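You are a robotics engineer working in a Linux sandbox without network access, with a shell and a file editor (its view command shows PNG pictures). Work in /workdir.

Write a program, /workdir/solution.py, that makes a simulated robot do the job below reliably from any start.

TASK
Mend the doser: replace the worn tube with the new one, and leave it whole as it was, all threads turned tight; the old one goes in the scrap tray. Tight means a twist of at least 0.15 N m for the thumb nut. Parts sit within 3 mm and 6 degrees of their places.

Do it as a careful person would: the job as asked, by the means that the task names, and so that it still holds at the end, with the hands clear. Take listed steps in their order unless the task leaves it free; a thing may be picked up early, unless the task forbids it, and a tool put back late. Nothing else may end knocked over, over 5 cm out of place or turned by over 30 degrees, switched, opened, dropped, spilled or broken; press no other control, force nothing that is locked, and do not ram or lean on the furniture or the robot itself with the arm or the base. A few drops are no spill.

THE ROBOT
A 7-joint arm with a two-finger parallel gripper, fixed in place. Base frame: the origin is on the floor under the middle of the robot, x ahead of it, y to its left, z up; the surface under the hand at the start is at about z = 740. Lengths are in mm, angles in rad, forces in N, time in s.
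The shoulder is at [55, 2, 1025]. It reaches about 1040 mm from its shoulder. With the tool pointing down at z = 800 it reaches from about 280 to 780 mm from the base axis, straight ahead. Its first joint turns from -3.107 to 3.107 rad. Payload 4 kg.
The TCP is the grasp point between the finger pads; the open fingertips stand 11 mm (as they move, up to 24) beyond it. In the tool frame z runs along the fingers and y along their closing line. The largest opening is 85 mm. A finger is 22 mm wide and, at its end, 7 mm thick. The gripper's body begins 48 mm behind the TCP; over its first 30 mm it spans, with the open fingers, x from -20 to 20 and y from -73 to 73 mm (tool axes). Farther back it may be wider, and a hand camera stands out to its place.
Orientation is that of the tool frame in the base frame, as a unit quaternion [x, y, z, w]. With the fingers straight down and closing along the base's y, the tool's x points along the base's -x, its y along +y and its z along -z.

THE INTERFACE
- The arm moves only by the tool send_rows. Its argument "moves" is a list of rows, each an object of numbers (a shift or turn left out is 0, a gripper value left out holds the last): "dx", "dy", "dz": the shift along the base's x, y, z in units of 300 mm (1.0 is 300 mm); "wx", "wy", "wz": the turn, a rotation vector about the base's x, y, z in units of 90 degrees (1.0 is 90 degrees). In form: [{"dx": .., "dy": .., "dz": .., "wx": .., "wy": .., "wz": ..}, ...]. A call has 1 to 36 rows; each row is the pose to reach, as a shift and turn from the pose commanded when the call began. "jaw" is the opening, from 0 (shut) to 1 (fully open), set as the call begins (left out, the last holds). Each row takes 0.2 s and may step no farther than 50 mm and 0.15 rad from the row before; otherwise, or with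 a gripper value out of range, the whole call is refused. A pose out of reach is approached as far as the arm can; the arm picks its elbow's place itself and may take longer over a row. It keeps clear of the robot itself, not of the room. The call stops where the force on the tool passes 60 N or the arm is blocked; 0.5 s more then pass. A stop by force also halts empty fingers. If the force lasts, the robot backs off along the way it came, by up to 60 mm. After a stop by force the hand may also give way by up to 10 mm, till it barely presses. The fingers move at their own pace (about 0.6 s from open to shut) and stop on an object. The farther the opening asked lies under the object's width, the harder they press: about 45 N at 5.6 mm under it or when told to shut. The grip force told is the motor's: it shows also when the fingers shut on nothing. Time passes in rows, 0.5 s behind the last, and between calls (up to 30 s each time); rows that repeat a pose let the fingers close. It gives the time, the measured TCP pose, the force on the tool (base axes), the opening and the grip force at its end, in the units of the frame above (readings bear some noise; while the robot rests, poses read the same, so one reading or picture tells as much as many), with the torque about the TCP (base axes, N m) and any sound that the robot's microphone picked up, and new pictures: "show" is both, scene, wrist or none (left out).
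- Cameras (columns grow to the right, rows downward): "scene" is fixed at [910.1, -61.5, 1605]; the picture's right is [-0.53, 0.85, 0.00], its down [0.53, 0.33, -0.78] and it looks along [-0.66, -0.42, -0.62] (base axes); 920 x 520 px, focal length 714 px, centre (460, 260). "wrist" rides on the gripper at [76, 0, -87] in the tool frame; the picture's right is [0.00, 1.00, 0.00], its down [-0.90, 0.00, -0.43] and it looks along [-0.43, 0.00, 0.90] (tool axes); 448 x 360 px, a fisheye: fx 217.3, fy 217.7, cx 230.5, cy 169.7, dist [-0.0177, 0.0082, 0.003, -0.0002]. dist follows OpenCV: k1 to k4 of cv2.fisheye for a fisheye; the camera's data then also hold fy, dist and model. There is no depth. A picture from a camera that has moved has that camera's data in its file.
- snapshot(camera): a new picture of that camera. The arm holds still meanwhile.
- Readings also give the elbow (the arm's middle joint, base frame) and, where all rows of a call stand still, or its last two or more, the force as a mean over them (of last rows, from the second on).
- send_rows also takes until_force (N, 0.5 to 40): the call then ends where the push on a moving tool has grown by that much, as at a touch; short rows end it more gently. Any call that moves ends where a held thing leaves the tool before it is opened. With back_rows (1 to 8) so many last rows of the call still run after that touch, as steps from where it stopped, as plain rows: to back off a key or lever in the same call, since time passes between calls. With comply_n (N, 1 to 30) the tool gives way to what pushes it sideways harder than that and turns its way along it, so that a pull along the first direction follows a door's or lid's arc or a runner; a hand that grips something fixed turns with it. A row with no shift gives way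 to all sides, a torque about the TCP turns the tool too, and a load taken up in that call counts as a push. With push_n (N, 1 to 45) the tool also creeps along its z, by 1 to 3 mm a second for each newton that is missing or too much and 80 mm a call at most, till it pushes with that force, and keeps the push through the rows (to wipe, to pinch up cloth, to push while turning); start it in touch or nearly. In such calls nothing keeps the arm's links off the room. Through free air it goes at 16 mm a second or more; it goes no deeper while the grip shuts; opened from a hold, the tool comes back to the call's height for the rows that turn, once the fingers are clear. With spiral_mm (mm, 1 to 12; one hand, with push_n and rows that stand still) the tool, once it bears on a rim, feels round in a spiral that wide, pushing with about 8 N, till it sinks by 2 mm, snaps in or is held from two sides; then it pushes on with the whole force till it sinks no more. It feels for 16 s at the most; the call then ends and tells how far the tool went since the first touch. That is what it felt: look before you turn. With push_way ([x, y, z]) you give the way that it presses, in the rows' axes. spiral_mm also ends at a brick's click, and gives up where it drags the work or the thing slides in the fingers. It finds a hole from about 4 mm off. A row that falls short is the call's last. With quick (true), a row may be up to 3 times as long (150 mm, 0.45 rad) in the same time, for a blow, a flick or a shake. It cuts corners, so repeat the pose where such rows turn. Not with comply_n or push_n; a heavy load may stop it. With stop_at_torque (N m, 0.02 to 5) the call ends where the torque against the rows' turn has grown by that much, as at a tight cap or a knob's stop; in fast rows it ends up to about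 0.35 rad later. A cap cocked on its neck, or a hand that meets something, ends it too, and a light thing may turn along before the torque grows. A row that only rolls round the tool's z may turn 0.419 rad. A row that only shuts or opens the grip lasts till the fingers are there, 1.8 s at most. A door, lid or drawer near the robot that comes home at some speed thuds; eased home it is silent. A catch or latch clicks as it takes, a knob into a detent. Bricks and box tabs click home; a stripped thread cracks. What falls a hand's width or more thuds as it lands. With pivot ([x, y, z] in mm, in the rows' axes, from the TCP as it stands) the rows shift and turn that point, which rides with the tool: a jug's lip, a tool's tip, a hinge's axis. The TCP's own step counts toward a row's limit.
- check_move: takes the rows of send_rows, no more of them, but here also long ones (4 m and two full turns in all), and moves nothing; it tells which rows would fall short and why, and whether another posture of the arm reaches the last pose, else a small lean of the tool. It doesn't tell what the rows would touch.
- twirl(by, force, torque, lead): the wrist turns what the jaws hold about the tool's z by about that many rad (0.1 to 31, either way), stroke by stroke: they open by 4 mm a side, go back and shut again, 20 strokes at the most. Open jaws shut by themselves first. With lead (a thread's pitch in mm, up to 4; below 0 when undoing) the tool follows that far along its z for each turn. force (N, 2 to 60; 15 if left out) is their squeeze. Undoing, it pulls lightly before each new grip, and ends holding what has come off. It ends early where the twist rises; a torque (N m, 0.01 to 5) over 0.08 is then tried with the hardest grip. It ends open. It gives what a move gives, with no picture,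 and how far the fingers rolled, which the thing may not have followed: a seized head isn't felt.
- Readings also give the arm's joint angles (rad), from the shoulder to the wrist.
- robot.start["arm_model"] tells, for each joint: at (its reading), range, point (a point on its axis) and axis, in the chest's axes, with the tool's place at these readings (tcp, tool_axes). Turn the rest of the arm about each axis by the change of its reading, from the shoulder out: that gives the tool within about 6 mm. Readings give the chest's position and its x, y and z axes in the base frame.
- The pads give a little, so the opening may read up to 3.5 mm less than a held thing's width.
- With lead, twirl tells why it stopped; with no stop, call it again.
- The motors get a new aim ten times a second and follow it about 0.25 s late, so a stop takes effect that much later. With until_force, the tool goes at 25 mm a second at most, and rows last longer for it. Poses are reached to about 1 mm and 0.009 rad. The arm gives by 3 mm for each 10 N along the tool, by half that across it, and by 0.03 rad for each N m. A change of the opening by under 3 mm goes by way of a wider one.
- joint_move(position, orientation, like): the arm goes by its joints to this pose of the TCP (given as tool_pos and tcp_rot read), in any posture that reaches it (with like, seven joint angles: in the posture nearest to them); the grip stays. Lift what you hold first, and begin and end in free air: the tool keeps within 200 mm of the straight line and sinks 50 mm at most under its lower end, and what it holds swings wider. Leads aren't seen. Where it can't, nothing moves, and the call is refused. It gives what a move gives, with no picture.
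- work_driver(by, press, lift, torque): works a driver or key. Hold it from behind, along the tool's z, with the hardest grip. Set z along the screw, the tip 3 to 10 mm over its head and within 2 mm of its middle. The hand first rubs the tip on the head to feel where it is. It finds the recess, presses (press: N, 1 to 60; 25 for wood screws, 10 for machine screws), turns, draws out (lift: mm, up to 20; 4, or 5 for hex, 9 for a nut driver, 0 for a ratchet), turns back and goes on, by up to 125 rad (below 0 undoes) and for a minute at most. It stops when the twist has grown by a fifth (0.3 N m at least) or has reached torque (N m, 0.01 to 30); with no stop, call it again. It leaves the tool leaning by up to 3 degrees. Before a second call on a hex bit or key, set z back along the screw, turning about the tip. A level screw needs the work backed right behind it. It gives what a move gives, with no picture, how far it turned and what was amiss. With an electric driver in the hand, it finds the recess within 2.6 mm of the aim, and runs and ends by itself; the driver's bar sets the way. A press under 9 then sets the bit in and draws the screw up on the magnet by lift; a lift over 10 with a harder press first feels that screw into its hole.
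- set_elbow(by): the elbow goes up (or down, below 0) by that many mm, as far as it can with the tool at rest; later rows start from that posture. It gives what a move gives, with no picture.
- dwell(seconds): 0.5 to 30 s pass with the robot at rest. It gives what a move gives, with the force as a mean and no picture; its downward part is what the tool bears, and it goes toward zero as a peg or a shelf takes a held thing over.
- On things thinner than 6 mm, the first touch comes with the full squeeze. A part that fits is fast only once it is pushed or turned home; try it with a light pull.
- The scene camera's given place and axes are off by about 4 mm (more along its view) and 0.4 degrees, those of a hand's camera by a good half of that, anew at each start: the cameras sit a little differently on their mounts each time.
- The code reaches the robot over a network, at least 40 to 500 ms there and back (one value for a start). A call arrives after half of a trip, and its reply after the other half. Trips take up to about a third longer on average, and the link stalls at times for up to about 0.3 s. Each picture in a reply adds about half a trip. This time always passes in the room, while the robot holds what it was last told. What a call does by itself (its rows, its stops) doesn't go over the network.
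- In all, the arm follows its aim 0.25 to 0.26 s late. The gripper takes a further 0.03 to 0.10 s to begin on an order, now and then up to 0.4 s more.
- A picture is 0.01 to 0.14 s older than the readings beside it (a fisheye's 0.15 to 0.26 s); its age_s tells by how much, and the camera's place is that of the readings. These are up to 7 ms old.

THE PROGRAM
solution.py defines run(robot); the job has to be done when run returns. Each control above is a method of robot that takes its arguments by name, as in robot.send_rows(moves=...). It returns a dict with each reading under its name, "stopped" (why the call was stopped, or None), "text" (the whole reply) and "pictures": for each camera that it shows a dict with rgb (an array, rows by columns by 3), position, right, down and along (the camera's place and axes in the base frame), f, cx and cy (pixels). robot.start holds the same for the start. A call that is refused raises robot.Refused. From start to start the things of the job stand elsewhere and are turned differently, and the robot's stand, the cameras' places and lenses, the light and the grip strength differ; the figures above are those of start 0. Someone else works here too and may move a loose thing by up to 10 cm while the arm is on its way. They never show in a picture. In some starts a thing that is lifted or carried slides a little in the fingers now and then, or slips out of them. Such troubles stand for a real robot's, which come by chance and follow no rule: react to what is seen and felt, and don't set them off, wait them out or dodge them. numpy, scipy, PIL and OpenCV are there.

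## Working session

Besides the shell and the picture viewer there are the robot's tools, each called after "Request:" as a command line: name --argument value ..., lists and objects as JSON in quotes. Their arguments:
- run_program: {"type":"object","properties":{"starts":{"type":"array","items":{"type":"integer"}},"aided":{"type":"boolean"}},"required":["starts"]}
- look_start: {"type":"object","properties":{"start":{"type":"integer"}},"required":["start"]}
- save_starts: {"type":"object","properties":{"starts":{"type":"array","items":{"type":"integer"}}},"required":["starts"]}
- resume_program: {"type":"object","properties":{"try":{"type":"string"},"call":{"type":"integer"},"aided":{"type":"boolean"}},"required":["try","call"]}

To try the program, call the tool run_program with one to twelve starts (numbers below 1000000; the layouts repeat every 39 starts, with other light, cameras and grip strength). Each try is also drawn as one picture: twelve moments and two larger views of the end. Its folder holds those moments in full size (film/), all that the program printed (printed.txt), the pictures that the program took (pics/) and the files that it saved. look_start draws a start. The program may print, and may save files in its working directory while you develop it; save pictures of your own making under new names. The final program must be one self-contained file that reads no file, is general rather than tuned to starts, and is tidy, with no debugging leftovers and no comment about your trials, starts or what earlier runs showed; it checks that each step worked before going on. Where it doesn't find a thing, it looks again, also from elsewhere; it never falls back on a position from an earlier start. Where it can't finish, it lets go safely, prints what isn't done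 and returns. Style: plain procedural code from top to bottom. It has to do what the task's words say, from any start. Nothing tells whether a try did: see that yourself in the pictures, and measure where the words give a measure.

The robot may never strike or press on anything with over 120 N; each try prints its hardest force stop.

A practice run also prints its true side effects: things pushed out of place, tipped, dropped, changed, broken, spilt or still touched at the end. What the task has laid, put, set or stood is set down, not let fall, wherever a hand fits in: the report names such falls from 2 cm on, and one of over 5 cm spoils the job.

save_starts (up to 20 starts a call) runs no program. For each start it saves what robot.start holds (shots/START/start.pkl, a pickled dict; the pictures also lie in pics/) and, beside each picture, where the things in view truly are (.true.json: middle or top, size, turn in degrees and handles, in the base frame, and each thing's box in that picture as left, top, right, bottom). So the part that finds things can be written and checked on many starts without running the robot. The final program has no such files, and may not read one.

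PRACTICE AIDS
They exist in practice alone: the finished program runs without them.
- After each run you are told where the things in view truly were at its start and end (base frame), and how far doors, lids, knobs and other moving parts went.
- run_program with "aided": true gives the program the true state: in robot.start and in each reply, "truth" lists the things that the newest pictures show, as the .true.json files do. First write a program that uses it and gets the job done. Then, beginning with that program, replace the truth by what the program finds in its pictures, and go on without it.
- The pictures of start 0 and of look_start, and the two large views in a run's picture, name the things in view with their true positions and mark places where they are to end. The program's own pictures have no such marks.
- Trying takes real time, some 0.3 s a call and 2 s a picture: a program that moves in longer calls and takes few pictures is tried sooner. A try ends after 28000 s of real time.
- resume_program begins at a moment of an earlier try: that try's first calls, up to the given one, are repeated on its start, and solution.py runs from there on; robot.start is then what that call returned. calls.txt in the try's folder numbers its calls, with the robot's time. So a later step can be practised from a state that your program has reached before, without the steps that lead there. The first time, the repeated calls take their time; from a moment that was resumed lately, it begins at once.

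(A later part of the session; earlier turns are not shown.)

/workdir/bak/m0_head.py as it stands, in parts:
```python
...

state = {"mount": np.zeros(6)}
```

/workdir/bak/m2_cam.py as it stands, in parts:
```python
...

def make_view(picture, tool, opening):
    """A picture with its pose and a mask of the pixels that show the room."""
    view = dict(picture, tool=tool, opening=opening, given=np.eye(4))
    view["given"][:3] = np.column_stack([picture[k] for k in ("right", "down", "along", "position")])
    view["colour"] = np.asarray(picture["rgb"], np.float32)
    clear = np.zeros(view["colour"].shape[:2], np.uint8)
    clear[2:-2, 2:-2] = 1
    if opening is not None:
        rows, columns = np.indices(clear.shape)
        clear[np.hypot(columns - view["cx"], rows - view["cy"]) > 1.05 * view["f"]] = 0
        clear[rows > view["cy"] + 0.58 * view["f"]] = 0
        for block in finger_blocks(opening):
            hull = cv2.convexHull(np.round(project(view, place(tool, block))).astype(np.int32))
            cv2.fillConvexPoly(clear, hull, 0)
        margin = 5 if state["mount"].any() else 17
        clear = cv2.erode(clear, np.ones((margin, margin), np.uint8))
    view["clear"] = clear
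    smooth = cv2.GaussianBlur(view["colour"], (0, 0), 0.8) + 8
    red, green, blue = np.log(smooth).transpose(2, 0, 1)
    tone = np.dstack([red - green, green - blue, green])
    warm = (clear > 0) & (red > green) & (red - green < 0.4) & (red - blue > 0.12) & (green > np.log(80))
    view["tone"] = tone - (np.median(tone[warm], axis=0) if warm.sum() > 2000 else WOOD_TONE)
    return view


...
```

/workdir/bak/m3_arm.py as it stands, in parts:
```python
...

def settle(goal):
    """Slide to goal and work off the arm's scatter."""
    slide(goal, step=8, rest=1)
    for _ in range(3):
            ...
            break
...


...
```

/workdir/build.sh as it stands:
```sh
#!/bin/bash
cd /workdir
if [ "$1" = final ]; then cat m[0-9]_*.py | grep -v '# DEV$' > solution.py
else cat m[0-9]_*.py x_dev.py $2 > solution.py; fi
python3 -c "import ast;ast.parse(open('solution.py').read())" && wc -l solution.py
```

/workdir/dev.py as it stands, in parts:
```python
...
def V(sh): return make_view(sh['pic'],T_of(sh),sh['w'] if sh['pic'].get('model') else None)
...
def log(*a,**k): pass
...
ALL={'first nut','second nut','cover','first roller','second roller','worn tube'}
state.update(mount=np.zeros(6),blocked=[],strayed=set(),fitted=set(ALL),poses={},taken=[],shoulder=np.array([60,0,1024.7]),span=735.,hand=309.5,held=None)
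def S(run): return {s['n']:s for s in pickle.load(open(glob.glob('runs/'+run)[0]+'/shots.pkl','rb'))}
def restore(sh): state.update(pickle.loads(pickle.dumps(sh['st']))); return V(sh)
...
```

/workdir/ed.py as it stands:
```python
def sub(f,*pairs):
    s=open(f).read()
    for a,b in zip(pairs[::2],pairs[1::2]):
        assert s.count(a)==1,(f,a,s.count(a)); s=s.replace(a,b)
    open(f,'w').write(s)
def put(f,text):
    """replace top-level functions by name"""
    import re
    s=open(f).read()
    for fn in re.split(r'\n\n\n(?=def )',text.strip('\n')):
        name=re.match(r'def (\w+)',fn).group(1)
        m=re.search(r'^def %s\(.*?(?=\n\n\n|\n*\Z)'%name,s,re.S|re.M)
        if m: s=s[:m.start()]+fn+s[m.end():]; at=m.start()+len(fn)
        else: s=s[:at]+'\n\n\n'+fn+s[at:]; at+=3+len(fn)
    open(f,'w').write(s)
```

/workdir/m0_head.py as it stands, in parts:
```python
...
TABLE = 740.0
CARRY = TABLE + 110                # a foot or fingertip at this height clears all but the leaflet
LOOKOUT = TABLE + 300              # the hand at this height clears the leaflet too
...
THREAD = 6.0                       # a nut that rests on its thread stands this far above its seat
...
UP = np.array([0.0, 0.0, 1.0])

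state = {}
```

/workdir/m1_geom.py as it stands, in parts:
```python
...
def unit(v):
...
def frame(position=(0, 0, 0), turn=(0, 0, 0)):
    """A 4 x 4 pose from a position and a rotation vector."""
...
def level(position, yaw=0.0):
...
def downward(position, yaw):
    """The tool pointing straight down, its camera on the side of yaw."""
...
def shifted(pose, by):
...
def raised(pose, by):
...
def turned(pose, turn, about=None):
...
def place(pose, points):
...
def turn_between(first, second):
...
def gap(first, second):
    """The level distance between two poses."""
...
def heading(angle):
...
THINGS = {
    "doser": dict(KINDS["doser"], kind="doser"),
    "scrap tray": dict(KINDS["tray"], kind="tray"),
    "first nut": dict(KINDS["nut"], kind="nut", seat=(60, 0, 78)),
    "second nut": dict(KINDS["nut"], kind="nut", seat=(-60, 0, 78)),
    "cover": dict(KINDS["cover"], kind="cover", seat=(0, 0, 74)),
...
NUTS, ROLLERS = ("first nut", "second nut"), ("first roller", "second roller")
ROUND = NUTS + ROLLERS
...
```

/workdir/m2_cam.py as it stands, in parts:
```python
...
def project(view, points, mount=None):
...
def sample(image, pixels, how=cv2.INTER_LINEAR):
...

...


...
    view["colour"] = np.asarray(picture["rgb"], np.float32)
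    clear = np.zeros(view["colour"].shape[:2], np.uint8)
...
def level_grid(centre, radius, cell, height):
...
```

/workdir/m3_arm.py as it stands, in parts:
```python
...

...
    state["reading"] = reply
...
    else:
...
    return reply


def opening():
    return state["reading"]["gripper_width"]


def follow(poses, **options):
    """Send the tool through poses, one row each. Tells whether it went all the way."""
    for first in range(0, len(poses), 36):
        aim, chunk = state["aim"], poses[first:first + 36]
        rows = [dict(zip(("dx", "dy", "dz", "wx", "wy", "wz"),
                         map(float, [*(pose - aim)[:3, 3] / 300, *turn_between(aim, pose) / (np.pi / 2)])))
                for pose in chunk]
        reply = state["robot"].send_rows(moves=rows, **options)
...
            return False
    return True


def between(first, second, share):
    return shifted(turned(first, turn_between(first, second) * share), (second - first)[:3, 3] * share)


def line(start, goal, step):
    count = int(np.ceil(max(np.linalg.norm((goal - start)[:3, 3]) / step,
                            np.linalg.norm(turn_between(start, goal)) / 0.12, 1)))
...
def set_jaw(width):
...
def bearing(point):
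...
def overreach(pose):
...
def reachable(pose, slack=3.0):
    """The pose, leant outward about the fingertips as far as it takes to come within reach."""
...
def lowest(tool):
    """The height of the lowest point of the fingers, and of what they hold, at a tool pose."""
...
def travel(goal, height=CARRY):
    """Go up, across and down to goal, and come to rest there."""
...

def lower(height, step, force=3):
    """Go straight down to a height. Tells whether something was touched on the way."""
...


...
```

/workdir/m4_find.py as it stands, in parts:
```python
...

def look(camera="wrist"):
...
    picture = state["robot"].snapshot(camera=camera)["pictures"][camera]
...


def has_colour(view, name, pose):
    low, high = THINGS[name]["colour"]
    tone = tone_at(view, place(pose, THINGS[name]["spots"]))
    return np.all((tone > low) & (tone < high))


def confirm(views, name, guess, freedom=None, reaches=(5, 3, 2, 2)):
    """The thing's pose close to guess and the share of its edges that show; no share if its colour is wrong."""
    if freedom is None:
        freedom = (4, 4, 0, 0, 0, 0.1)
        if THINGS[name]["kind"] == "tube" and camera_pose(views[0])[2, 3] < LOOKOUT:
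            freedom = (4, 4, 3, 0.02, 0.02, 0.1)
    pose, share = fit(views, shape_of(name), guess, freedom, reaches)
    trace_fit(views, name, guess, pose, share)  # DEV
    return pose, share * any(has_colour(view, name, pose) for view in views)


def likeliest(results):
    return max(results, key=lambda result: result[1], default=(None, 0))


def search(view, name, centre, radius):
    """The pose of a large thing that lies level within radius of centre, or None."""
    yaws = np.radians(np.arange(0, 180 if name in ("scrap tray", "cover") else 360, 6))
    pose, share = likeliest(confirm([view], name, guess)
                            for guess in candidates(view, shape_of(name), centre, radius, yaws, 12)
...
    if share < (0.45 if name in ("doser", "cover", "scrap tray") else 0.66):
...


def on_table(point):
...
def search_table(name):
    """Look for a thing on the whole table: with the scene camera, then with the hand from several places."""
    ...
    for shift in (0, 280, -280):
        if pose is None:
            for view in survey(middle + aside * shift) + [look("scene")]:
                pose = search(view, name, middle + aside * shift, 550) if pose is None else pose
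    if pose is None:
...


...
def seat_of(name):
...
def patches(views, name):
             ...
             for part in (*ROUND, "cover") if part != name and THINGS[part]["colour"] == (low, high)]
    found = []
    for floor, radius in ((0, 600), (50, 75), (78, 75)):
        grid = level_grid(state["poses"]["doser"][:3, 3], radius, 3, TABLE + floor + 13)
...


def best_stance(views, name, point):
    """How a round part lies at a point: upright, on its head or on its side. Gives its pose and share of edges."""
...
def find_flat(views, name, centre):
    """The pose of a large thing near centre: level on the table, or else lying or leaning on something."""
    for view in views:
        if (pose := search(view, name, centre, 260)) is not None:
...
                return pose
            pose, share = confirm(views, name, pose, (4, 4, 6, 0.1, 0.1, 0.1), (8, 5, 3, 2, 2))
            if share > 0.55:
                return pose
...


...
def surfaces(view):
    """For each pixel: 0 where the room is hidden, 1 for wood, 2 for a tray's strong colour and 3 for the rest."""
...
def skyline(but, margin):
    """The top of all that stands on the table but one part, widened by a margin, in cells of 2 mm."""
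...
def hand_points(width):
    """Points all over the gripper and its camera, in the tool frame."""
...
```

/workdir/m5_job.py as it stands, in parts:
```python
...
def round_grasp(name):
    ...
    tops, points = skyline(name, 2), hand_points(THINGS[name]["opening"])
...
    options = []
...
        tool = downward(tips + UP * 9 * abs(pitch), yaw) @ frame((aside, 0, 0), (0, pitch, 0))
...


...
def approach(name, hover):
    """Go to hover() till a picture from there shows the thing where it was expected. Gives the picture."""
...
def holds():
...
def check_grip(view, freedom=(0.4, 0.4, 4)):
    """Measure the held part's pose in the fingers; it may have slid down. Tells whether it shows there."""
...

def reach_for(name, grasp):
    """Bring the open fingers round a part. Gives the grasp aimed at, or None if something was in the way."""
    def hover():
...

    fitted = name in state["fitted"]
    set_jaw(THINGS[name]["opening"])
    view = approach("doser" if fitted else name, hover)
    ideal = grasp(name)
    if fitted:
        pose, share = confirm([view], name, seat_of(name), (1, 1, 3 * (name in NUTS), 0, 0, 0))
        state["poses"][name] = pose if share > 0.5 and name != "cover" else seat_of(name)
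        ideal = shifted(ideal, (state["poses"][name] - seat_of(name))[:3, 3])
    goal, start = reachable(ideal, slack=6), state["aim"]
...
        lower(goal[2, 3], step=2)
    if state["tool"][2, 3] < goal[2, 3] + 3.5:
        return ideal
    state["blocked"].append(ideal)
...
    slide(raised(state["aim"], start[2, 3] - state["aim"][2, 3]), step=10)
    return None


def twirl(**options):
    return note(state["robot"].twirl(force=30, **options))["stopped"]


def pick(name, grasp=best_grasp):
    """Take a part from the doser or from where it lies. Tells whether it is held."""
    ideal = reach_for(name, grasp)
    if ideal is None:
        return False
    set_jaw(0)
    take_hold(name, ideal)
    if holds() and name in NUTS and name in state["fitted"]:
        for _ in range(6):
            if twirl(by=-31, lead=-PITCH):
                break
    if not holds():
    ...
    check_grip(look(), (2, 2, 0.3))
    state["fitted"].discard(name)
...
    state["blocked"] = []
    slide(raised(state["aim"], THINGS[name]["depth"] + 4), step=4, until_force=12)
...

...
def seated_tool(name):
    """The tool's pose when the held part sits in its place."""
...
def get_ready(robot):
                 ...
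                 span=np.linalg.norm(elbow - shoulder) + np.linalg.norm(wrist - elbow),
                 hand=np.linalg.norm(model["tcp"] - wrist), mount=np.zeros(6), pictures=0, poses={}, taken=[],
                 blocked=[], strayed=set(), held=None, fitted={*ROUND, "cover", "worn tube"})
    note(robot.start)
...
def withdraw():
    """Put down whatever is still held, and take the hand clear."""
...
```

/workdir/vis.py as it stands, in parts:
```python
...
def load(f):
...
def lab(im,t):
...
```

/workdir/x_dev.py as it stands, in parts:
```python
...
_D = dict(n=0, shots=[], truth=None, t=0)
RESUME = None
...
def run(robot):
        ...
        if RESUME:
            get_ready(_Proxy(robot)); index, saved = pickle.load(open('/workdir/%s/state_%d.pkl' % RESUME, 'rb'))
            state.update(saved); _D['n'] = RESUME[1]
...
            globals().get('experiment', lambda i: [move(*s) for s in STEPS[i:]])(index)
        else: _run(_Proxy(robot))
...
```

```bash
cd /workdir; cat > /tmp/e.py <<'EOF'
import sys; sys.path.insert(0,'/workdir')
from ed import *
put('m3_arm.py','''
def note(reply, commanded=None):
    """Keep a reply's readings and the tool's aim: the commanded pose if that is known, trimmed by the readings."""
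    state["reading"] = reply
    state["tool"] = tool = frame(reply["tool_pos"], Rotation.from_quat(reply["tcp_rot"]).as_rotvec())
    if commanded is None:
        state["aim"], state["steps"] = tool, 1
    elif np.linalg.norm(reply["contact_force"]) < 3 and np.linalg.norm((tool - commanded)[:3, 3]) < 4:
        state["steps"] = min(state["steps"] + 1, 6)
        state["aim"] = between(commanded, tool, 1 / state["steps"])
    else:
        state["aim"] = commanded
    return reply


def follow(poses, **options):
    """Send the tool through poses, one row each. Tells whether it went all the way."""
    for first in range(0, len(poses), 36):
        aim, chunk = state["aim"], poses[first:first + 36]
        rows = [dict(zip(("dx", "dy", "dz", "wx", "wy", "wz"),
                         map(float, [*(pose - aim)[:3, 3] / 300, *turn_between(aim, pose) / (np.pi / 2)])))
                for pose in chunk]
        reply = state["robot"].send_rows(moves=rows, **options)
        if note(reply, None if reply["stopped"] else chunk[-1])["stopped"]:
            return False
    return True


def slide(goal, step=20, rest=0, **options):
    """Go straight to goal. Tells whether the tool got there; after a touch its aim stays on that line."""
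    start = state["aim"]
    arrived = follow(line(start, goal, step) + [goal] * rest, **options)
    if not arrived and "until_force" in options:
        way, gone = (goal - start)[:3, 3], (state["tool"] - start)[:3, 3]
        state["aim"], state["steps"] = between(start, goal, gone @ way / max(way @ way, 1)), 4
    return arrived
''')
s=open('m3_arm.py').read(); i=s.index('def settle'); j=s.index('def lower('); open('m3_arm.py','w').write(s[:i]+s[j:])
sub('m2_cam.py','''def make_view(picture, tool, opening):
    """A picture with its pose and a mask of the pixels that show the room."""
    view = dict(picture, tool=tool, opening=opening, given=np.eye(4))
    view["given"][:3] = np.column_stack([picture[k] for k in ("right", "down", "along", "position")])
''','''def given_pose(picture):
    return np.vstack([np.column_stack([picture[k] for k in ("right", "down", "along", "position")]), (0, 0, 0, 1)])


def make_view(picture, tool=None, opening=None):
    """A picture with its pose, its tones and a mask of the pixels that show the room."""
    view = dict(picture, tool=tool, opening=opening, given=given_pose(picture))
''')
put('m4_find.py','''
def look(camera="wrist"):
    """Take a picture. The hand camera's place tells the tool's pose more finely than the readings do."""
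    picture = state["robot"].snapshot(camera=camera)["pictures"][camera]
    if camera == "scene":
        return make_view(picture)
    state["pictures"] += 1
    measured = np.linalg.inv(given_pose(picture)) @ state["tool"]
    state["tool in camera"] = between(state.get("tool in camera", measured), measured, 1 / state["pictures"])
    tool = given_pose(picture) @ state["tool in camera"]
    log("     aim", (state["aim"] - tool)[:3, 3].round(1), (1000 * turn_between(tool, state["aim"])).round())  # DEV
    state["aim"] = shifted(state["aim"], np.clip((tool - state["aim"])[:3, 3], -1.5, 1.5) * 0.6)
    return make_view(picture, tool, opening())


def survey(point):
    """Three pictures from high above a point, with the hand camera turned to all sides."""
    if not state["held"]:
        set_jaw(85)
    out = bearing(point)
    distance = np.clip(np.linalg.norm((point - state["shoulder"])[:2]), 380, 570)
    position = on_table(state["shoulder"]) + heading(out) * distance + UP * (LOOKOUT - TABLE)
    side = 1.75 if state["reading"]["joint angles"][6] > 0 else -1.75
    views = []
    for turn in (side, 0, -side):
        travel(downward(position, out + turn), LOOKOUT - 20)
        views.append(look())
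    return views


def side_views(name, point):
    """Two near pictures of a place, from the sides where the hand has most room."""
    tools = [downward((*point[:2], CARRY + 20) + heading(yaw) * 20, yaw)
             for yaw in bearing(point) + np.linspace(-2.1, 2.1, 4)]
    views = []
    for tool in sorted((clear_above(name, tool) for tool in tools), key=lambda tool: tool[2, 3])[:2]:
        travel(tool, CARRY if views else LOOKOUT - 20)
        views.append(look())
    return views


def patches(views, name):
    """Places on the table or the doser where the pictures agree on a patch of a part's colour, the likeliest first."""
    low, high = THINGS[name]["colour"]
    masks = [view["clear"] * (1 + np.all((view["tone"] > low) & (view["tone"] < high), axis=2).astype(np.uint8))
             for view in views]
    known = [seat_of(part) if part in state["fitted"] else state["poses"][part]
             for part in (*ROUND, "cover") if part != name and THINGS[part]["colour"] == (low, high)]
    found = []
    for floor, radius in ((0, 600), (50, 75), (78, 75)):
        grid = level_grid(state["poses"]["doser"][:3, 3], radius, 3, TABLE + floor + 13)
        seen = np.array([sample(mask, project(view, grid), cv2.INTER_NEAREST) for view, mask in zip(views, masks)])
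        hits = (seen == 2).sum(0)
        agreed = (hits >= 2) * (hits / np.maximum((seen > 0).sum(0), 1)) ** 2
        score = ndimage.gaussian_filter(agreed, 2) - ndimage.gaussian_filter(agreed, 7)
        for cell in zip(*np.nonzero((score == ndimage.maximum_filter(score, 7)) & (score > 0.2))):
            spot = level(grid[cell] - UP * 13)
            if within_table(spot) and all(np.linalg.norm((spot - pose)[:3, 3]) > 17 for pose in known):
                found.append((score[cell] / (150 + gap(spot, state["poses"][name])), spot[:3, 3]))
    log("patches", [(round(150 * float(s), 2), p.round().tolist()) for s, p in sorted(found, key=lambda r: -r[0])[:4]])  # DEV
    return [point for _, point in sorted(found, key=lambda result: -result[0])]


def find_round(views, name):
    for point in patches(views, name)[:4]:
        pose, share = best_stance(side_views(name, point), name, point)
        if share > 0.7:
            return pose
    return None


def find_again(name):
    """Look from above for a thing that is not where it was: round that place first, then to both sides."""
    centre = on_table(state["poses"][name][:3, 3])
    aside = np.cross(UP, heading(bearing(centre)))
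    state["strayed"].add(name)
    for shift in (0, 220, -220):
        views = survey(centre + aside * shift)
        pose = find_round(views + [look("scene")], name) if name in ROUND else find_flat(views, name, centre)
        if pose is not None:
            state["poses"][name] = pose
            return
    if name in ROUND:
        raise RuntimeError(f"the {name} is nowhere to be seen")
    state["poses"][name] = search_table(name)


def map_table(views, scenes):
    """Keep the table's outline and, for a grid round the doser, the rough height of things and the bare room."""
    doser, standing = state["poses"]["doser"], True
    for height, top in ((0, 15), (30, 45), (60, 75), (95, 105), (150, 270)):
        grid = level_grid(doser[:3, 3], 540, 6, TABLE + height)
        seen = np.array([sample(surfaces(view), project(view, grid), cv2.INTER_NEAREST) for view in views + scenes])
        wood, tray, rest = ((seen[:len(views)] == kind).sum(0) for kind in (1, 2, 3))
        if height == 0:
            heights = 4.0 * np.where(wood + tray + rest, wood <= tray + rest, (seen != 1).all(0))
        standing &= (rest >= 2) & (wood + tray == 0)
        heights[standing] = top
    state["room"] = ndimage.distance_transform_edt(np.pad(heights == 0, 1))[1:-1, 1:-1] * 6
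    heights[(np.abs(place(np.linalg.inv(doser), grid)[..., :2] + (0, 9)) < (97, 90)).all(2)] = 0
    state["grid"], state["heights"] = grid[..., :2], ndimage.maximum_filter(heights, 3)
    areas = ndimage.label(state["room"] > 12)[0]
    state["table"] = cv2.convexHull(state["grid"][areas == np.bincount(areas[areas > 0]).argmax()].astype(np.float32))


def within_table(pose):
    return "table" not in state or cv2.pointPolygonTest(state["table"], tuple(pose[:2, 3]), True) > -25


def overlap(tops, points):
    """How deep each of these points lies under a skyline."""
    cells = np.clip(np.round((points[:, :2] - state["grid"][0, 0]) / 2).astype(int), 0, len(tops) - 1)
    return np.maximum(tops[cells[:, 1], cells[:, 0]] - points[:, 2], 0)


def clear_above(name, tool):
    """A tool pose over a part, raised till the hand clears all other things."""
    return raised(tool, overlap(skyline(name, 10) + 8, place(reachable(tool), hand_points(opening()))).max())
''')
sub('m4_find.py','''        if pose is None:
            set_jaw(85)
''','''        if pose is None:
''',
'''                            if has_colour(view, name, guess) and overreach(reachable(downward(guess[:3, 3], 0))) < 0)''',
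'''                            if has_colour(view, name, guess) and within_table(guess))''',
'''    for view in views:
        if (pose := search(view, name, centre, 260)) is not None:
            pose, share''','''    for view in views:
        if (pose := search(view, name, centre, 260)) is not None:
            if "seat" not in THINGS[name]:
                return pose
            pose, share''',
'''    found = []
    leans =''','''    if "seat" not in THINGS[name]:
        return None
    found = []
    leans =''')
put('m5_job.py','''
def reach_for(name, grasp):
    """Bring the open fingers round a part. Gives the grasp aimed at, or None if something was in the way."""
    def hover():
        tool = raised(grasp(name), 36)
        return clear_above(name, tool) if name in state["strayed"] else tool

    fitted = name in state["fitted"]
    set_jaw(THINGS[name]["opening"])
    view = approach("doser" if fitted else name, hover)
    ideal = grasp(name)
    if fitted:
        pose, share = confirm([view], name, seat_of(name), (1, 1, 3 * (name in NUTS), 0, 0, 0))
        state["poses"][name] = pose if share > 0.5 and name != "cover" else seat_of(name)
        ideal = shifted(ideal, (state["poses"][name] - seat_of(name))[:3, 3])
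    goal, start = reachable(ideal, slack=6), state["aim"]
    if slide(raised(goal, 23), step=3, until_force=3):
        lower(goal[2, 3], step=2)
    if state["tool"][2, 3] < goal[2, 3] + 3.5:
        return ideal
    state["blocked"].append(ideal)
    state["strayed"].add(name)
    slide(raised(state["aim"], start[2, 3] - state["aim"][2, 3]), step=10)
    return None


def insert(name):
    """Lower the held part into its place, feeling round for the way in. Tells whether it got there."""
    depth = THINGS[name]["depth"]
    for attempt in range(12):
        if attempt % 3 == 0:
            view = approach("doser", lambda: raised(seated_tool(name), depth + 14))
            if view is None or not holds() or not check_grip(view):
                return False
        goal = reachable(seated_tool(name), slack=4)
        home = goal[2, 3] + (THREAD if name in NUTS else 0)
        slide(shifted(goal, heading(2.4 * attempt) * 0.65 * np.sqrt(attempt) + UP * (depth + 4)), step=8)
        for force in (3, 4, 5):
            if holds() and state["tool"][2, 3] > home + 1.2:
                if name in ROLLERS and state["tool"][2, 3] < home + 9:
                    # The roller's foot bears on the tube: ease it towards the shaft.
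                    inward = unit(state["poses"]["doser"][:3, 3] - on_table(seat_of(name)[:3, 3]))
                    slide(shifted(state["aim"], inward * 1.1 + UP * 2))
                lower(home - 3, step=1, force=force)
        log("INSERT", name, attempt, round(state["tool"][2, 3] - home, 1))  # DEV
        if not holds() or state["tool"][2, 3] < home + (2 if name in ROUND else 3):
            return holds()
        slide(raised(state["aim"], goal[2, 3] + depth + 4 - state["aim"][2, 3]), step=5)
    return False
''')
sub('m5_job.py','''    options = []
    for yaw, pitch, aside in itertools.product(yaws, (0, -0.25, 0.25, -0.5, 0.5), (0, -5, 5)):''',
'''    dodges = ((0, -0.25, 0.25, -0.5, 0.5), (0, -5, 5)) if name in state["strayed"] else ((0,), (0,))
    options = []
    for yaw, pitch, aside in itertools.product(yaws, *dodges):''',
'''    state["fitted"].discard(name)
''','''    state["fitted"].discard(name)
    state["strayed"].discard(name)
''',
'''mount=np.zeros(6), poses={}, taken=[], blocked=[],
                 held=None, fitted''','''mount=np.zeros(6), pictures=0, poses={}, taken=[],
                 blocked=[], strayed=set(), held=None, fitted''')
sub('m0_head.py','state = {"mount": np.zeros(6)}','state = {}')
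sub('dev.py',"state.update(fitted=set(ALL),","state.update(mount=np.zeros(6),blocked=[],strayed=set(),fitted=set(ALL),")
sub('x_dev.py',"""            state.update(saved); _D['n'] = RESUME[1]
""","""            state.update(saved); _D['n'] = RESUME[1]
            old = [s for s in pickle.load(open('/workdir/%s/shots.pkl' % RESUME[0], 'rb')) if s['n'] <= RESUME[1]]
            T = lambda s: frame(s['p'], Rotation.from_matrix(s['R']).as_rotvec())
            if 'tool in camera' not in state:
                for s in old:
                    if s['pic'].get('model'):
                        state['pictures'] += 1; m = np.linalg.inv(given_pose(s['pic'])) @ T(s)
                        state['tool in camera'] = between(state.get('tool in camera', m), m, 1 / state['pictures'])
            cal = [s for s in old if 'calibrate' in s['who'] and s['pic'].get('model')][-6:]
            if cal: map_table([make_view(s['pic'], T(s), s['w']) for s in cal], [make_view(s['pic']) for s in old if s['who'] == 'look_round/look'])
""")
EOF
python3 /tmp/e.py && ./build.sh dev && cat > t.py <<'EOF'
from dev import *
ims=[]
for d in sorted(glob.glob('runs/016_*'))+['runs/015_start217','runs/015_start227','runs/015_start206','runs/015_start199']:
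    old=pickle.load(open(d+'/shots.pkl','rb')); restore(old[14])
    cal=[s for s in old if 'calibrate' in s['who'] and s['pic'].get('model')][-6:]
    map_table([V(s) for s in cal],[V(s) for s in old[:12] if not s['pic'].get('model')][:3:2])
    h=state['heights']; im=np.zeros((*h.shape,3),np.uint8)
    for t,c in ((0,(200,170,120)),(4,(60,60,60)),(15,(0,0,200)),(45,(0,200,200)),(75,(0,200,0)),(105,(255,255,0)),(270,(255,0,0))): im[h==t]=c
    im=cv2.resize(im,None,fx=2,fy=2,interpolation=0)
    cv2.polylines(im,[((state['table']-state['grid'][0,0])/3).astype(np.int32)],True,(255,255,255))
    for s in old[:14]:
        for x in s['truth']:
            if x['name'] in('doser leaflet','pump barrel'): cv2.circle(im,tuple(map(int,(x['centre'][:2]-state['grid'][0,0])/3)),4,(255,0,255),1)
    ims.append(lab(im[::-1],d[-3:]))
grid(ims,4)
EOF
python3 t.py
```

```text
1335 solution.py
```

View /workdir/v/a.png

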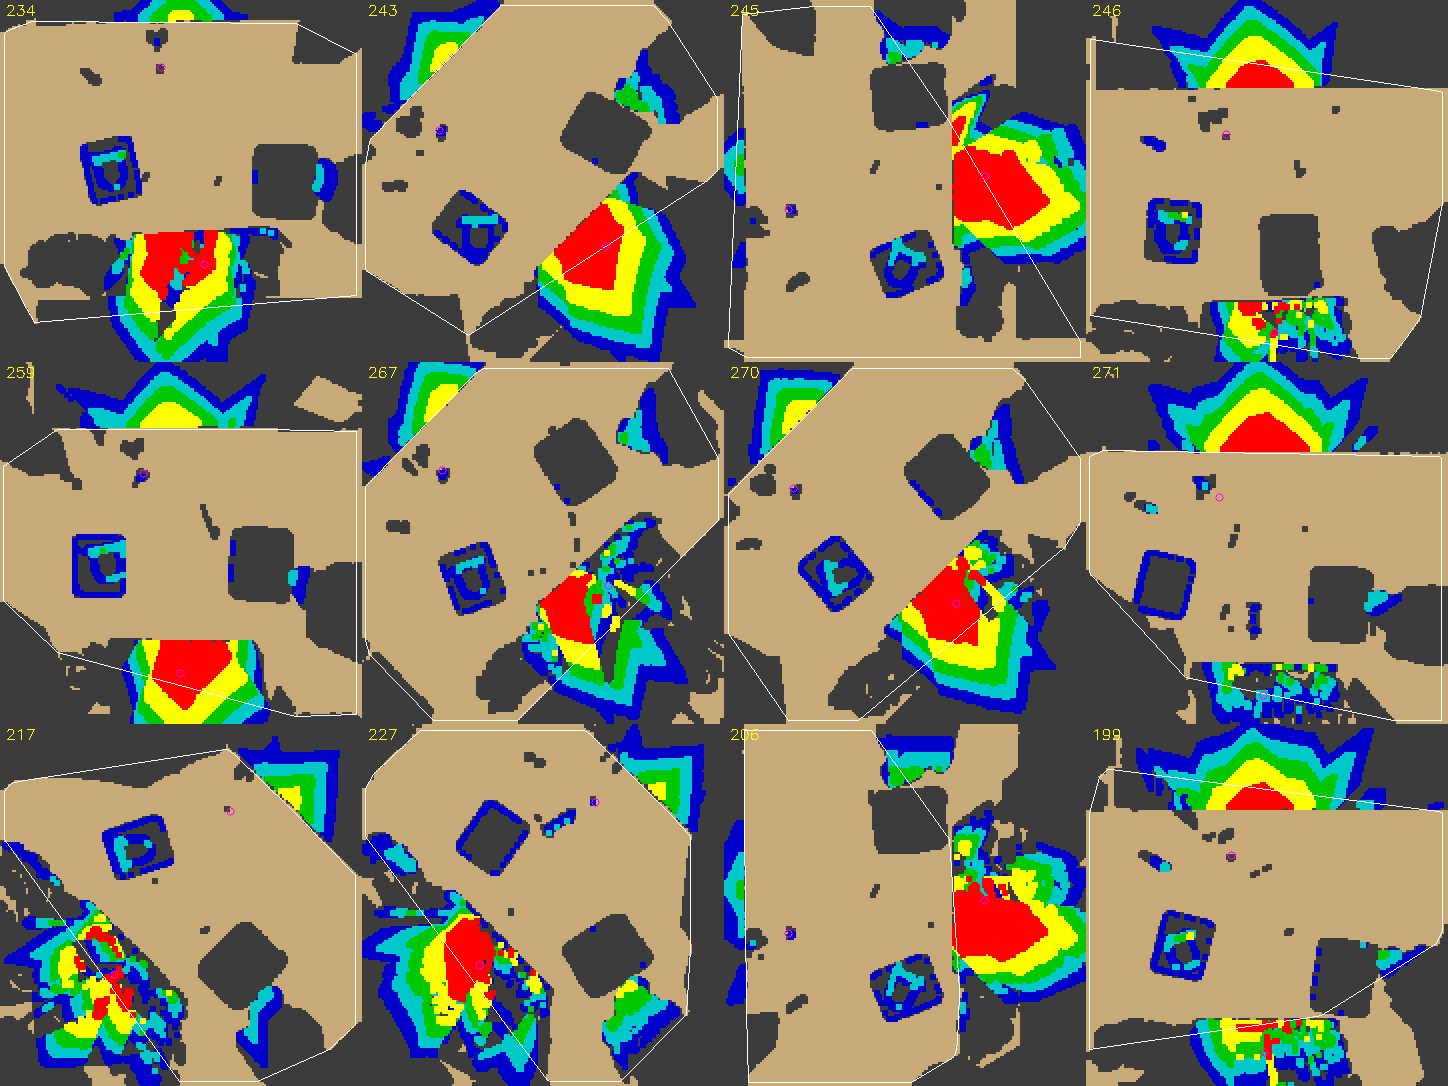

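```bash
cd /workdir && cat > /tmp/e.py <<'EOF'
import sys; sys.path.insert(0,'/workdir')
from ed import *
put('m4_find.py','''
def map_table(views, scenes):
    """Keep the table's outline and, for a grid round the doser, the rough height of things and the bare room."""
    doser = state["poses"]["doser"]
    for height in (0, 30, 60, 95):
        grid = level_grid(doser[:3, 3], 540, 6, TABLE + height)
        seen = np.array([sample(surfaces(view), project(view, grid), cv2.INTER_NEAREST) for view in views + scenes])
        wood, tray, rest = ((seen[:len(views)] == kind).sum(0) for kind in (1, 2, 3))
        if height == 0:
            covered = np.where(wood + tray + rest, wood <= tray + rest, (seen != 1).all(0))
            heights = 4.0 * covered
        else:
            heights[(rest >= 2) & (wood + tray == 0)] = height + 10
    state["room"] = ndimage.distance_transform_edt(np.pad(heights == 0, 1))[1:-1, 1:-1] * 6
    heights[(np.abs(place(np.linalg.inv(doser), grid)[..., :2] + (0, 9)) < (97, 90)).all(2)] = 0
    heights[covered & (ndimage.uniform_filter(1.0 * (covered & (heights > 100)), 13) > 0.25)] = LOOKOUT - TABLE - 30
    state["grid"], state["heights"] = grid[..., :2], ndimage.maximum_filter(heights, 3)
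    state["table"] = cv2.convexHull(state["grid"][state["room"] > 12].astype(np.float32))
''')
EOF
python3 /tmp/e.py && ./build.sh dev && sed -i 's/(15,(0,0,200)),(45,(0,200,200)),(75,/(40,(0,200,200)),(70,/; s/grid(ims,4)/grid(ims,4,sc=0.75)/' t.py && python3 t.py && cp t.py tmap.py
```

```text
1336 solution.py
```

View /workdir/v/a.png

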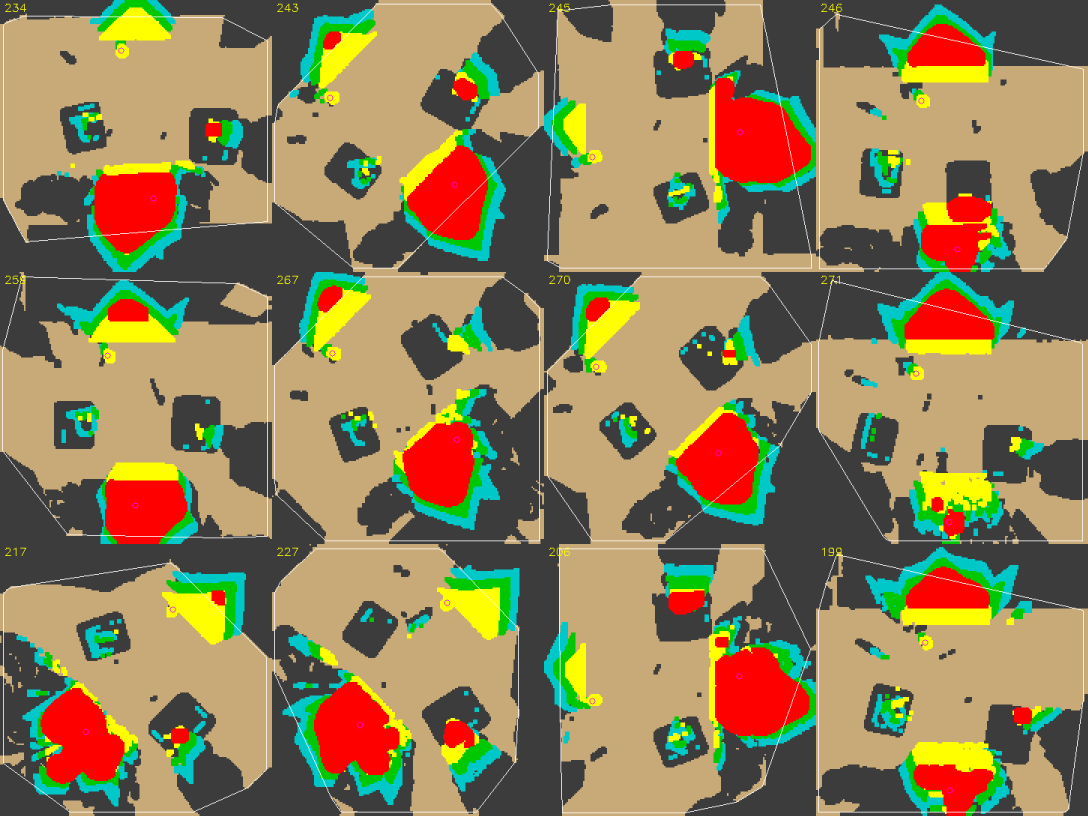

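```bash
cd /workdir && cat > /tmp/e.py <<'EOF'
import sys; sys.path.insert(0,'/workdir')
from ed import *
sub('m4_find.py','''            heights = 4.0 * covered
''','''            heights, on_tray = 4.0 * covered, tray > wood + rest
''','''(wood + tray == 0)] = height + 10''','''(wood + tray == 0) & ~on_tray] = height + 10''')
EOF
python3 /tmp/e.py; cat > drop.py <<'EOF'
# dev only: let the part go by opening the jaw at a random moment of a carry
_rng=np.random.default_rng(int(os.getcwd().split('start')[-1])+1000*int(os.getcwd().split('/')[-1][:3]))
_follow,_move2=follow,move
P_DROP=dict(nut=0.6,roller=0.6,cover=0.5,tube=0.5)
def follow(poses,**o):
    who=[f.name for f in traceback.extract_stack()]
    if _D.get('drop') and state['held'] and 'travel' in who and len(poses)>3:
        _D['drop']=False; k=len(poses) if _rng.random()<0.25 else _rng.integers(1,len(poses)); name=state['held']
        if not _follow(poses[:k],**o): return False
        at=state['aim']; tilt=_rng.uniform(0,0.6) if name in ROUND and lowest(at)>CARRY-5 and overreach(at)<-40 else 0
        if tilt: slide(turned(raised(at,15),at[:3,1]*tilt*_rng.choice([-1,1])))
        set_jaw(opening()+9); set_jaw(0); slide(at)
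        log('DROP',name,at[:3,3].round(),'in doser frame',place(np.linalg.inv(state['poses']['doser']),at[:3,3]).round()); return False
    return _follow(poses,**o)
def move(name,put):
    _D['drop']=_rng.random()<P_DROP[THINGS[name]['kind']]
    try: _move2(name,put)
    except RuntimeError as e:
        log('Error',e)
        if state['held']: withdraw()
EOF
./build.sh dev drop.py
```

```text
1356 solution.py
```

Request:
run_program --starts '[235,236,237,240,241,242,244,247]' --aided true

```text
start 235: the program ran to its end; ended at 4390 s after 1182 calls; force stops 1, the hardest at 69 N; side effects: none; picture: runs/018_start235/film.png
truly, at the start (base frame, mm): doser middle [116.0, -580.0, 784.0], turned 166.0 degrees; new tube middle [-89.0, -723.0, 754.0], turned 177.0 degrees; rotor middle [114.0, -589.0, 800.0], turned 166.0 degrees; pump cover middle [114.0, -589.0, 826.0], turned 166.0 degrees; roller middle [134.0, -594.0, 802.0], turned 166.0 degrees; roller middle [94.0, -584.0, 802.0], turned 166.0 degrees; thumb nut middle [172.0, -603.0, 827.0], turned 166.0 degrees; thumb nut middle [56.0, -574.0, 827.0], turned 166.0 degrees; worn tube middle [118.0, -572.0, 800.0], turned 166.0 degrees; scrap top [358.0, -668.0, 744.0], turned -178.0 degrees; pump barrel middle [50.0, -410.0, 791.0], turned -173.0 degrees; pump spring middle [-150.0, -450.0, 758.0], turned -168.0 degrees; blue spares tray middle [-89.0, -722.0, 744.0], turned 177.0 degrees
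truly, at the end (base frame, mm): doser middle [118.0, -584.0, 784.0], turned 164.0 degrees; new tube middle [120.0, -576.0, 800.0], turned 164.0 degrees; rotor middle [115.0, -593.0, 800.0], turned 166.0 degrees; pump cover middle [30.0, -524.0, 805.0], turned -65.0 degrees; roller middle [136.0, -598.0, 802.0], turned -115.0 degrees; roller middle [107.0, -571.0, 801.0], turned 122.0 degrees; thumb nut middle [149.0, -561.0, 800.0], turned 94.0 degrees; thumb nut middle [38.0, -313.0, 753.0], turned -146.0 degrees; worn tube middle [356.0, -669.0, 754.0], turned -179.0 degrees; scrap top [358.0, -668.0, 744.0], turned -178.0 degrees; pump barrel middle [50.0, -410.0, 791.0], turned -173.0 degrees; blue spares tray middle [-89.0, -722.0, 744.0], turned 177.0 degrees; scrap tray middle [358.0, -668.0, 752.0], turned -178.0 degrees; doser leaflet middle [169.0, -1002.0, 873.0], turned 177.0 degrees; pump spring middle [-151.0, -450.0, 758.0], turned -169.0 degrees

start 236: the program ran to its end; ended at 1828 s after 713 calls; force stops 0; side effects: none; picture: runs/018_start236/film.png
truly, at the start (base frame, mm): doser middle [165.0, -569.0, 784.0], turned -139.0 degrees; new tube middle [-121.0, -590.0, 754.0], turned 36.0 degrees; rotor middle [171.0, -575.0, 800.0], turned -139.0 degrees; pump cover middle [171.0, -575.0, 826.0], turned -139.0 degrees; roller middle [187.0, -562.0, 802.0], turned -139.0 degrees; roller middle [156.0, -589.0, 802.0], turned -139.0 degrees; thumb nut middle [217.0, -536.0, 827.0], turned -139.0 degrees; thumb nut middle [126.0, -615.0, 827.0], turned -139.0 degrees; worn tube middle [160.0, -562.0, 800.0], turned -139.0 degrees; scrap top [395.0, -612.0, 744.0], turned 179.0 degrees; pump barrel middle [50.0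, -310.0, 791.0], turned -173.0 degrees; pump spring middle [-150.0, -350.0, 758.0], turned -168.0 degrees; blue spares tray middle [-112.0, -583.0, 744.0], turned -153.0 degrees
truly, at the end (base frame, mm): doser middle [166.0, -569.0, 784.0], turned -139.0 degrees; new tube middle [161.0, -563.0, 800.0], turned -139.0 degrees; rotor middle [171.0, -576.0, 800.0], turned -141.0 degrees; pump cover middle [173.0, -576.0, 826.0], turned -139.0 degrees; roller middle [187.0, -563.0, 802.0], turned 149.0 degrees; roller middle [155.0, -589.0, 802.0], turned -55.0 degrees; thumb nut middle [-16.0, -418.0, 752.0], turned -102.0 degrees; thumb nut middle [434.0, -377.0, 752.0], turned -65.0 degrees; worn tube middle [395.0, -615.0, 754.0], turned 178.0 degrees; scrap top [395.0, -612.0, 744.0], turned 179.0 degrees; pump barrel middle [50.0, -310.0, 791.0], turned -173.0 degrees; blue spares tray middle [-112.0, -583.0, 744.0], turned -153.0 degrees; scrap tray middle [395.0, -612.0, 752.0], turned 179.0 degrees; pump spring middle [-150.0, -350.0, 758.0], turned -168.0 degrees; doser leaflet middle [166.0, -904.0, 873.0], turned 179.0 degrees

start 237: the program ran to its end; ended at 1707 s after 464 calls; force stops 0; side effects: none; picture: runs/018_start237/film.png
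truly, at the start (base frame, mm): doser middle [119.0, -517.0, 784.0], turned -133.0 degrees; new tube middle [-97.0, -619.0, 754.0], turned -167.0 degrees; rotor middle [126.0, -523.0, 800.0], turned -133.0 degrees; pump cover middle [126.0, -523.0, 826.0], turned -133.0 degrees; roller middle [140.0, -508.0, 802.0], turned -133.0 degrees; roller middle [111.0, -539.0, 802.0], turned -133.0 degrees; thumb nut middle [167.0, -480.0, 827.0], turned -133.0 degrees; thumb nut middle [85.0, -567.0, 827.0], turned -133.0 degrees; worn tube middle [113.0, -512.0, 800.0], turned -133.0 degrees; scrap top [391.0, -660.0, 744.0], turned 177.0 degrees; pump barrel middle [50.0, -310.0, 791.0], turned -173.0 degrees; pump spring middle [-150.0, -350.0, 758.0], turned -168.0 degrees
truly, at the end (base frame, mm): doser middle [119.0, -517.0, 784.0], turned -133.0 degrees; new tube middle [113.0, -511.0, 800.0], turned -133.0 degrees; rotor middle [125.0, -523.0, 800.0], turned -131.0 degrees; pump cover middle [126.0, -522.0, 826.0], turned -133.0 degrees; roller middle [139.0, -507.0, 802.0], turned -132.0 degrees; roller middle [112.0, -538.0, 802.0], turned -71.0 degrees; thumb nut middle [167.0, -479.0, 827.0], turned -128.0 degrees; thumb nut middle [308.0, -765.0, 749.0], turned 8.0 degrees; worn tube middle [390.0, -660.0, 754.0], turned 178.0 degrees; scrap top [391.0, -660.0, 744.0], turned 177.0 degrees; pump barrel middle [50.0, -310.0, 791.0], turned -173.0 degrees; scrap tray middle [391.0, -660.0, 752.0], turned 177.0 degrees; blue spares tray middle [-97.0, -618.0, 744.0], turned -167.0 degrees; pump spring middle [-150.0, -350.0, 758.0], turned -168.0 degrees

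start 240: the program ran to its end; ended at 2473 s after 1054 calls; force stops 0; side effects: dp nut1 on the floor; picture: runs/018_start240/film.png
truly, at the start (base frame, mm): doser middle [59.0, -515.0, 784.0], turned 144.0 degrees; new tube middle [-185.0, -586.0, 754.0], turned -174.0 degrees; rotor middle [54.0, -522.0, 800.0], turned 144.0 degrees; pump cover middle [54.0, -522.0, 826.0], turned 144.0 degrees; roller middle [71.0, -534.0, 802.0], turned 144.0 degrees; roller middle [37.0, -510.0, 802.0], turned 144.0 degrees; thumb nut middle [102.0, -557.0, 827.0], turned 144.0 degrees; thumb nut middle [5.0, -487.0, 827.0], turned 144.0 degrees; worn tube middle [64.0, -508.0, 800.0], turned 144.0 degrees; scrap top [279.0, -608.0, 744.0], turned -165.0 degrees; pump barrel middle [-50.0, -310.0, 791.0], turned -173.0 degrees; pump spring middle [-250.0, -350.0, 758.0], turned -168.0 degrees; blue spares tray middle [-180.0, -596.0, 744.0], turned -152.0 degrees
truly, at the end (base frame, mm): doser middle [59.0, -515.0, 784.0], turned 144.0 degrees; new tube middle [63.0, -508.0, 800.0], turned 144.0 degrees; rotor middle [53.0, -522.0, 800.0], turned 148.0 degrees; pump cover middle [53.0, -523.0, 826.0], turned 144.0 degrees; roller middle [70.0, -533.0, 802.0], turned 94.0 degrees; roller middle [35.0, -511.0, 802.0], turned 177.0 degrees; thumb nut middle [-62.0, -729.0, 749.0], turned 18.0 degrees; worn tube middle [277.0, -610.0, 754.0], turned -165.0 degrees; scrap top [279.0, -608.0, 744.0], turned -165.0 degrees; pump barrel middle [-50.0, -310.0, 791.0], turned -173.0 degrees; scrap tray middle [279.0, -608.0, 752.0], turned -165.0 degrees; blue spares tray middle [-180.0, -596.0, 744.0], turned -152.0 degrees; doser leaflet middle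 [80.0, -902.0, 873.0], turned 179.0 degrees

start 241: the program ran to its end; ended at 1911 s after 678 calls; force stops 0; side effects: none; picture: runs/018_start241/film.png
truly, at the start (base frame, mm): doser middle [52.0, -614.0, 784.0], turned 170.0 degrees; new tube middle [-186.0, -642.0, 754.0], turned 145.0 degrees; rotor middle [51.0, -623.0, 800.0], turned 170.0 degrees; pump cover middle [51.0, -623.0, 826.0], turned 170.0 degrees; roller middle [71.0, -626.0, 802.0], turned 170.0 degrees; roller middle [30.0, -619.0, 802.0], turned 170.0 degrees; thumb nut middle [110.0, -633.0, 827.0], turned 170.0 degrees; thumb nut middle [-8.0, -612.0, 827.0], turned 170.0 degrees; worn tube middle [54.0, -606.0, 800.0], turned 170.0 degrees; scrap top [292.0, -646.0, 744.0], turned 177.0 degrees; pump barrel middle [-50.0, -360.0, 791.0], turned -173.0 degrees; scrap tray middle [292.0, -646.0, 752.0], turned 177.0 degrees
truly, at the end (base frame, mm): doser middle [52.0, -614.0, 784.0], turned 170.0 degrees; new tube middle [54.0, -606.0, 800.0], turned 170.0 degrees; rotor middle [51.0, -623.0, 800.0], turned 169.0 degrees; pump cover middle [66.0, -476.0, 752.0], turned 175.0 degrees; roller middle [71.0, -627.0, 802.0], turned 171.0 degrees; roller middle [30.0, -619.0, 802.0], turned 132.0 degrees; thumb nut middle [28.0, -443.0, 749.0], turned 83.0 degrees; thumb nut middle [-8.0, -613.0, 827.0], turned -26.0 degrees; worn tube middle [292.0, -632.0, 754.0], turned 176.0 degrees; scrap top [292.0, -646.0, 744.0], turned 177.0 degrees; pump barrel middle [-50.0, -360.0, 791.0], turned -173.0 degrees; pump spring middle [-250.0, -400.0, 758.0], turned -168.0 degrees; blue spares tray middle [-185.0, -641.0, 744.0], turned 145.0 degrees; scrap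 tray middle [292.0, -646.0, 752.0], turned 177.0 degrees

start 242: the program ran to its end; ended at 11184 s after 1263 calls; force stops 0; side effects: dp worn was dropped, not set down; picture: runs/018_start242/film.png
truly, at the start (base frame, mm): doser middle [317.0, -448.0, 784.0], turned -146.0 degrees; new tube middle [489.0, -591.0, 750.0], turned -51.0 degrees; rotor middle [322.0, -456.0, 800.0], turned -146.0 degrees; pump cover middle [322.0, -456.0, 826.0], turned -146.0 degrees; roller middle [339.0, -444.0, 802.0], turned -146.0 degrees; roller middle [304.0, -468.0, 802.0], turned -146.0 degrees; thumb nut middle [372.0, -423.0, 827.0], turned -146.0 degrees; thumb nut middle [272.0, -489.0, 827.0], turned -146.0 degrees; worn tube middle [312.0, -442.0, 800.0], turned -146.0 degrees; scrap top [542.0, -342.0, 744.0], turned -108.0 degrees; scrap tray middle [542.0, -342.0, 752.0], turned -108.0 degrees; pump barrel middle [148.0, -361.0, 791.0], turned -128.0 degrees
truly, at the end (base frame, mm): doser middle [317.0, -453.0, 784.0], turned -147.0 degrees; new tube middle [313.0, -446.0, 800.0], turned -147.0 degrees; rotor middle [322.0, -460.0, 800.0], turned -148.0 degrees; pump cover middle [323.0, -461.0, 826.0], turned -148.0 degrees; roller middle [305.0, -471.0, 802.0], turned -76.0 degrees; roller middle [302.0, -358.0, 751.0], turned -16.0 degrees; thumb nut middle [372.0, -428.0, 827.0], turned -7.0 degrees; thumb nut middle [307.0, -478.0, 831.0], turned -145.0 degrees; worn tube middle [542.0, -344.0, 754.0], turned -108.0 degrees; scrap top [542.0, -342.0, 744.0], turned -108.0 degrees; pump barrel middle [148.0, -361.0, 791.0], turned -128.0 degrees; scrap tray middle [542.0, -342.0, 752.0], turned -108.0 degrees;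 blue spares tray middle [245.0, -677.0, 744.0], turned -138.0 degrees; doser leaflet middle [636.0, -707.0, 873.0], turned -135.0 degrees

start 244: the program ran to its end; ended at 6520 s after 1847 calls; force stops 1, the hardest at 60 N; side effects: none; picture: runs/018_start244/film.png
truly, at the start (base frame, mm): doser middle [-6.0, -620.0, 784.0], turned 163.0 degrees; new tube middle [-252.0, -662.0, 754.0], turned 179.0 degrees; rotor middle [-9.0, -628.0, 800.0], turned 163.0 degrees; pump cover middle [-9.0, -628.0, 826.0], turned 163.0 degrees; roller middle [12.0, -634.0, 802.0], turned 163.0 degrees; roller middle [-29.0, -622.0, 802.0], turned 163.0 degrees; thumb nut middle [49.0, -646.0, 827.0], turned 163.0 degrees; thumb nut middle [-66.0, -611.0, 827.0], turned 163.0 degrees; worn tube middle [-4.0, -612.0, 800.0], turned 163.0 degrees; scrap top [190.0, -594.0, 744.0], turned 179.0 degrees; pump barrel middle [-100.0, -310.0, 791.0], turned -173.0 degrees; scrap tray middle [190.0, -594.0, 752.0], turned 179.0 degrees; pump spring middle [-300.0, -350.0, 758.0], turned -168.0 degrees; blue spares tray middle [-252.0, -661.0, 744.0], turned 179.0 degrees
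truly, at the end (base frame, mm): doser middle [-10.0, -622.0, 784.0], turned 166.0 degrees; new tube middle [-9.0, -615.0, 800.0], turned 166.0 degrees; rotor middle [-12.0, -631.0, 800.0], turned 167.0 degrees; pump cover middle [-165.0, -455.0, 752.0], turned 154.0 degrees; roller middle [-10.0, -636.0, 815.0], turned -79.0 degrees; roller middle [-33.0, -626.0, 802.0], turned 144.0 degrees; thumb nut middle [26.0, -462.0, 752.0], turned 87.0 degrees; thumb nut middle [-70.0, -616.0, 823.0], turned -145.0 degrees; worn tube middle [200.0, -579.0, 754.0], turned 179.0 degrees; scrap top [190.0, -594.0, 744.0], turned 179.0 degrees; pump barrel middle [-100.0, -310.0, 791.0], turned -173.0 degrees; scrap tray middle [190.0, -594.0, 752.0], turned 179.0 degrees; pump spring middle [-300.0, -350.0, 758.0], turned -168.0 degrees; blue spares tray middle [-252.0, -661.0, 744.0], turned 179.0 degrees

start 247: the program ran to its end; ended at 5414 s after 774 calls; force stops 0; side effects: none; picture: runs/018_start247/film.png
truly, at the start (base frame, mm): doser middle [138.0, -519.0, 784.0], turned -163.0 degrees; new tube middle [-129.0, -688.0, 754.0], turned 179.0 degrees; rotor middle [141.0, -527.0, 800.0], turned -163.0 degrees; pump cover middle [141.0, -527.0, 826.0], turned -163.0 degrees; roller middle [161.0, -521.0, 802.0], turned -163.0 degrees; roller middle [121.0, -533.0, 802.0], turned -163.0 degrees; thumb nut middle [198.0, -510.0, 827.0], turned -163.0 degrees; thumb nut middle [83.0, -544.0, 827.0], turned -163.0 degrees; worn tube middle [136.0, -511.0, 800.0], turned -163.0 degrees; scrap top [196.0, -745.0, 744.0], turned 25.0 degrees
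truly, at the end (base frame, mm): doser middle [137.0, -521.0, 784.0], turned -165.0 degrees; new tube middle [134.0, -513.0, 800.0], turned -165.0 degrees; rotor middle [140.0, -530.0, 800.0], turned -165.0 degrees; pump cover middle [139.0, -530.0, 826.0], turned -164.0 degrees; roller middle [369.0, -608.0, 749.0], turned 37.0 degrees; roller middle [120.0, -535.0, 802.0], turned -165.0 degrees; thumb nut middle [197.0, -514.0, 827.0], turned -11.0 degrees; thumb nut middle [22.0, -551.0, 749.0], turned 161.0 degrees; worn tube middle [201.0, -745.0, 754.0], turned -156.0 degrees; scrap top [196.0, -745.0, 744.0], turned 25.0 degrees; pump barrel middle [0.0, -410.0, 791.0], turned -173.0 degrees; scrap tray middle [196.0, -745.0, 752.0], turned 25.0 degrees
```

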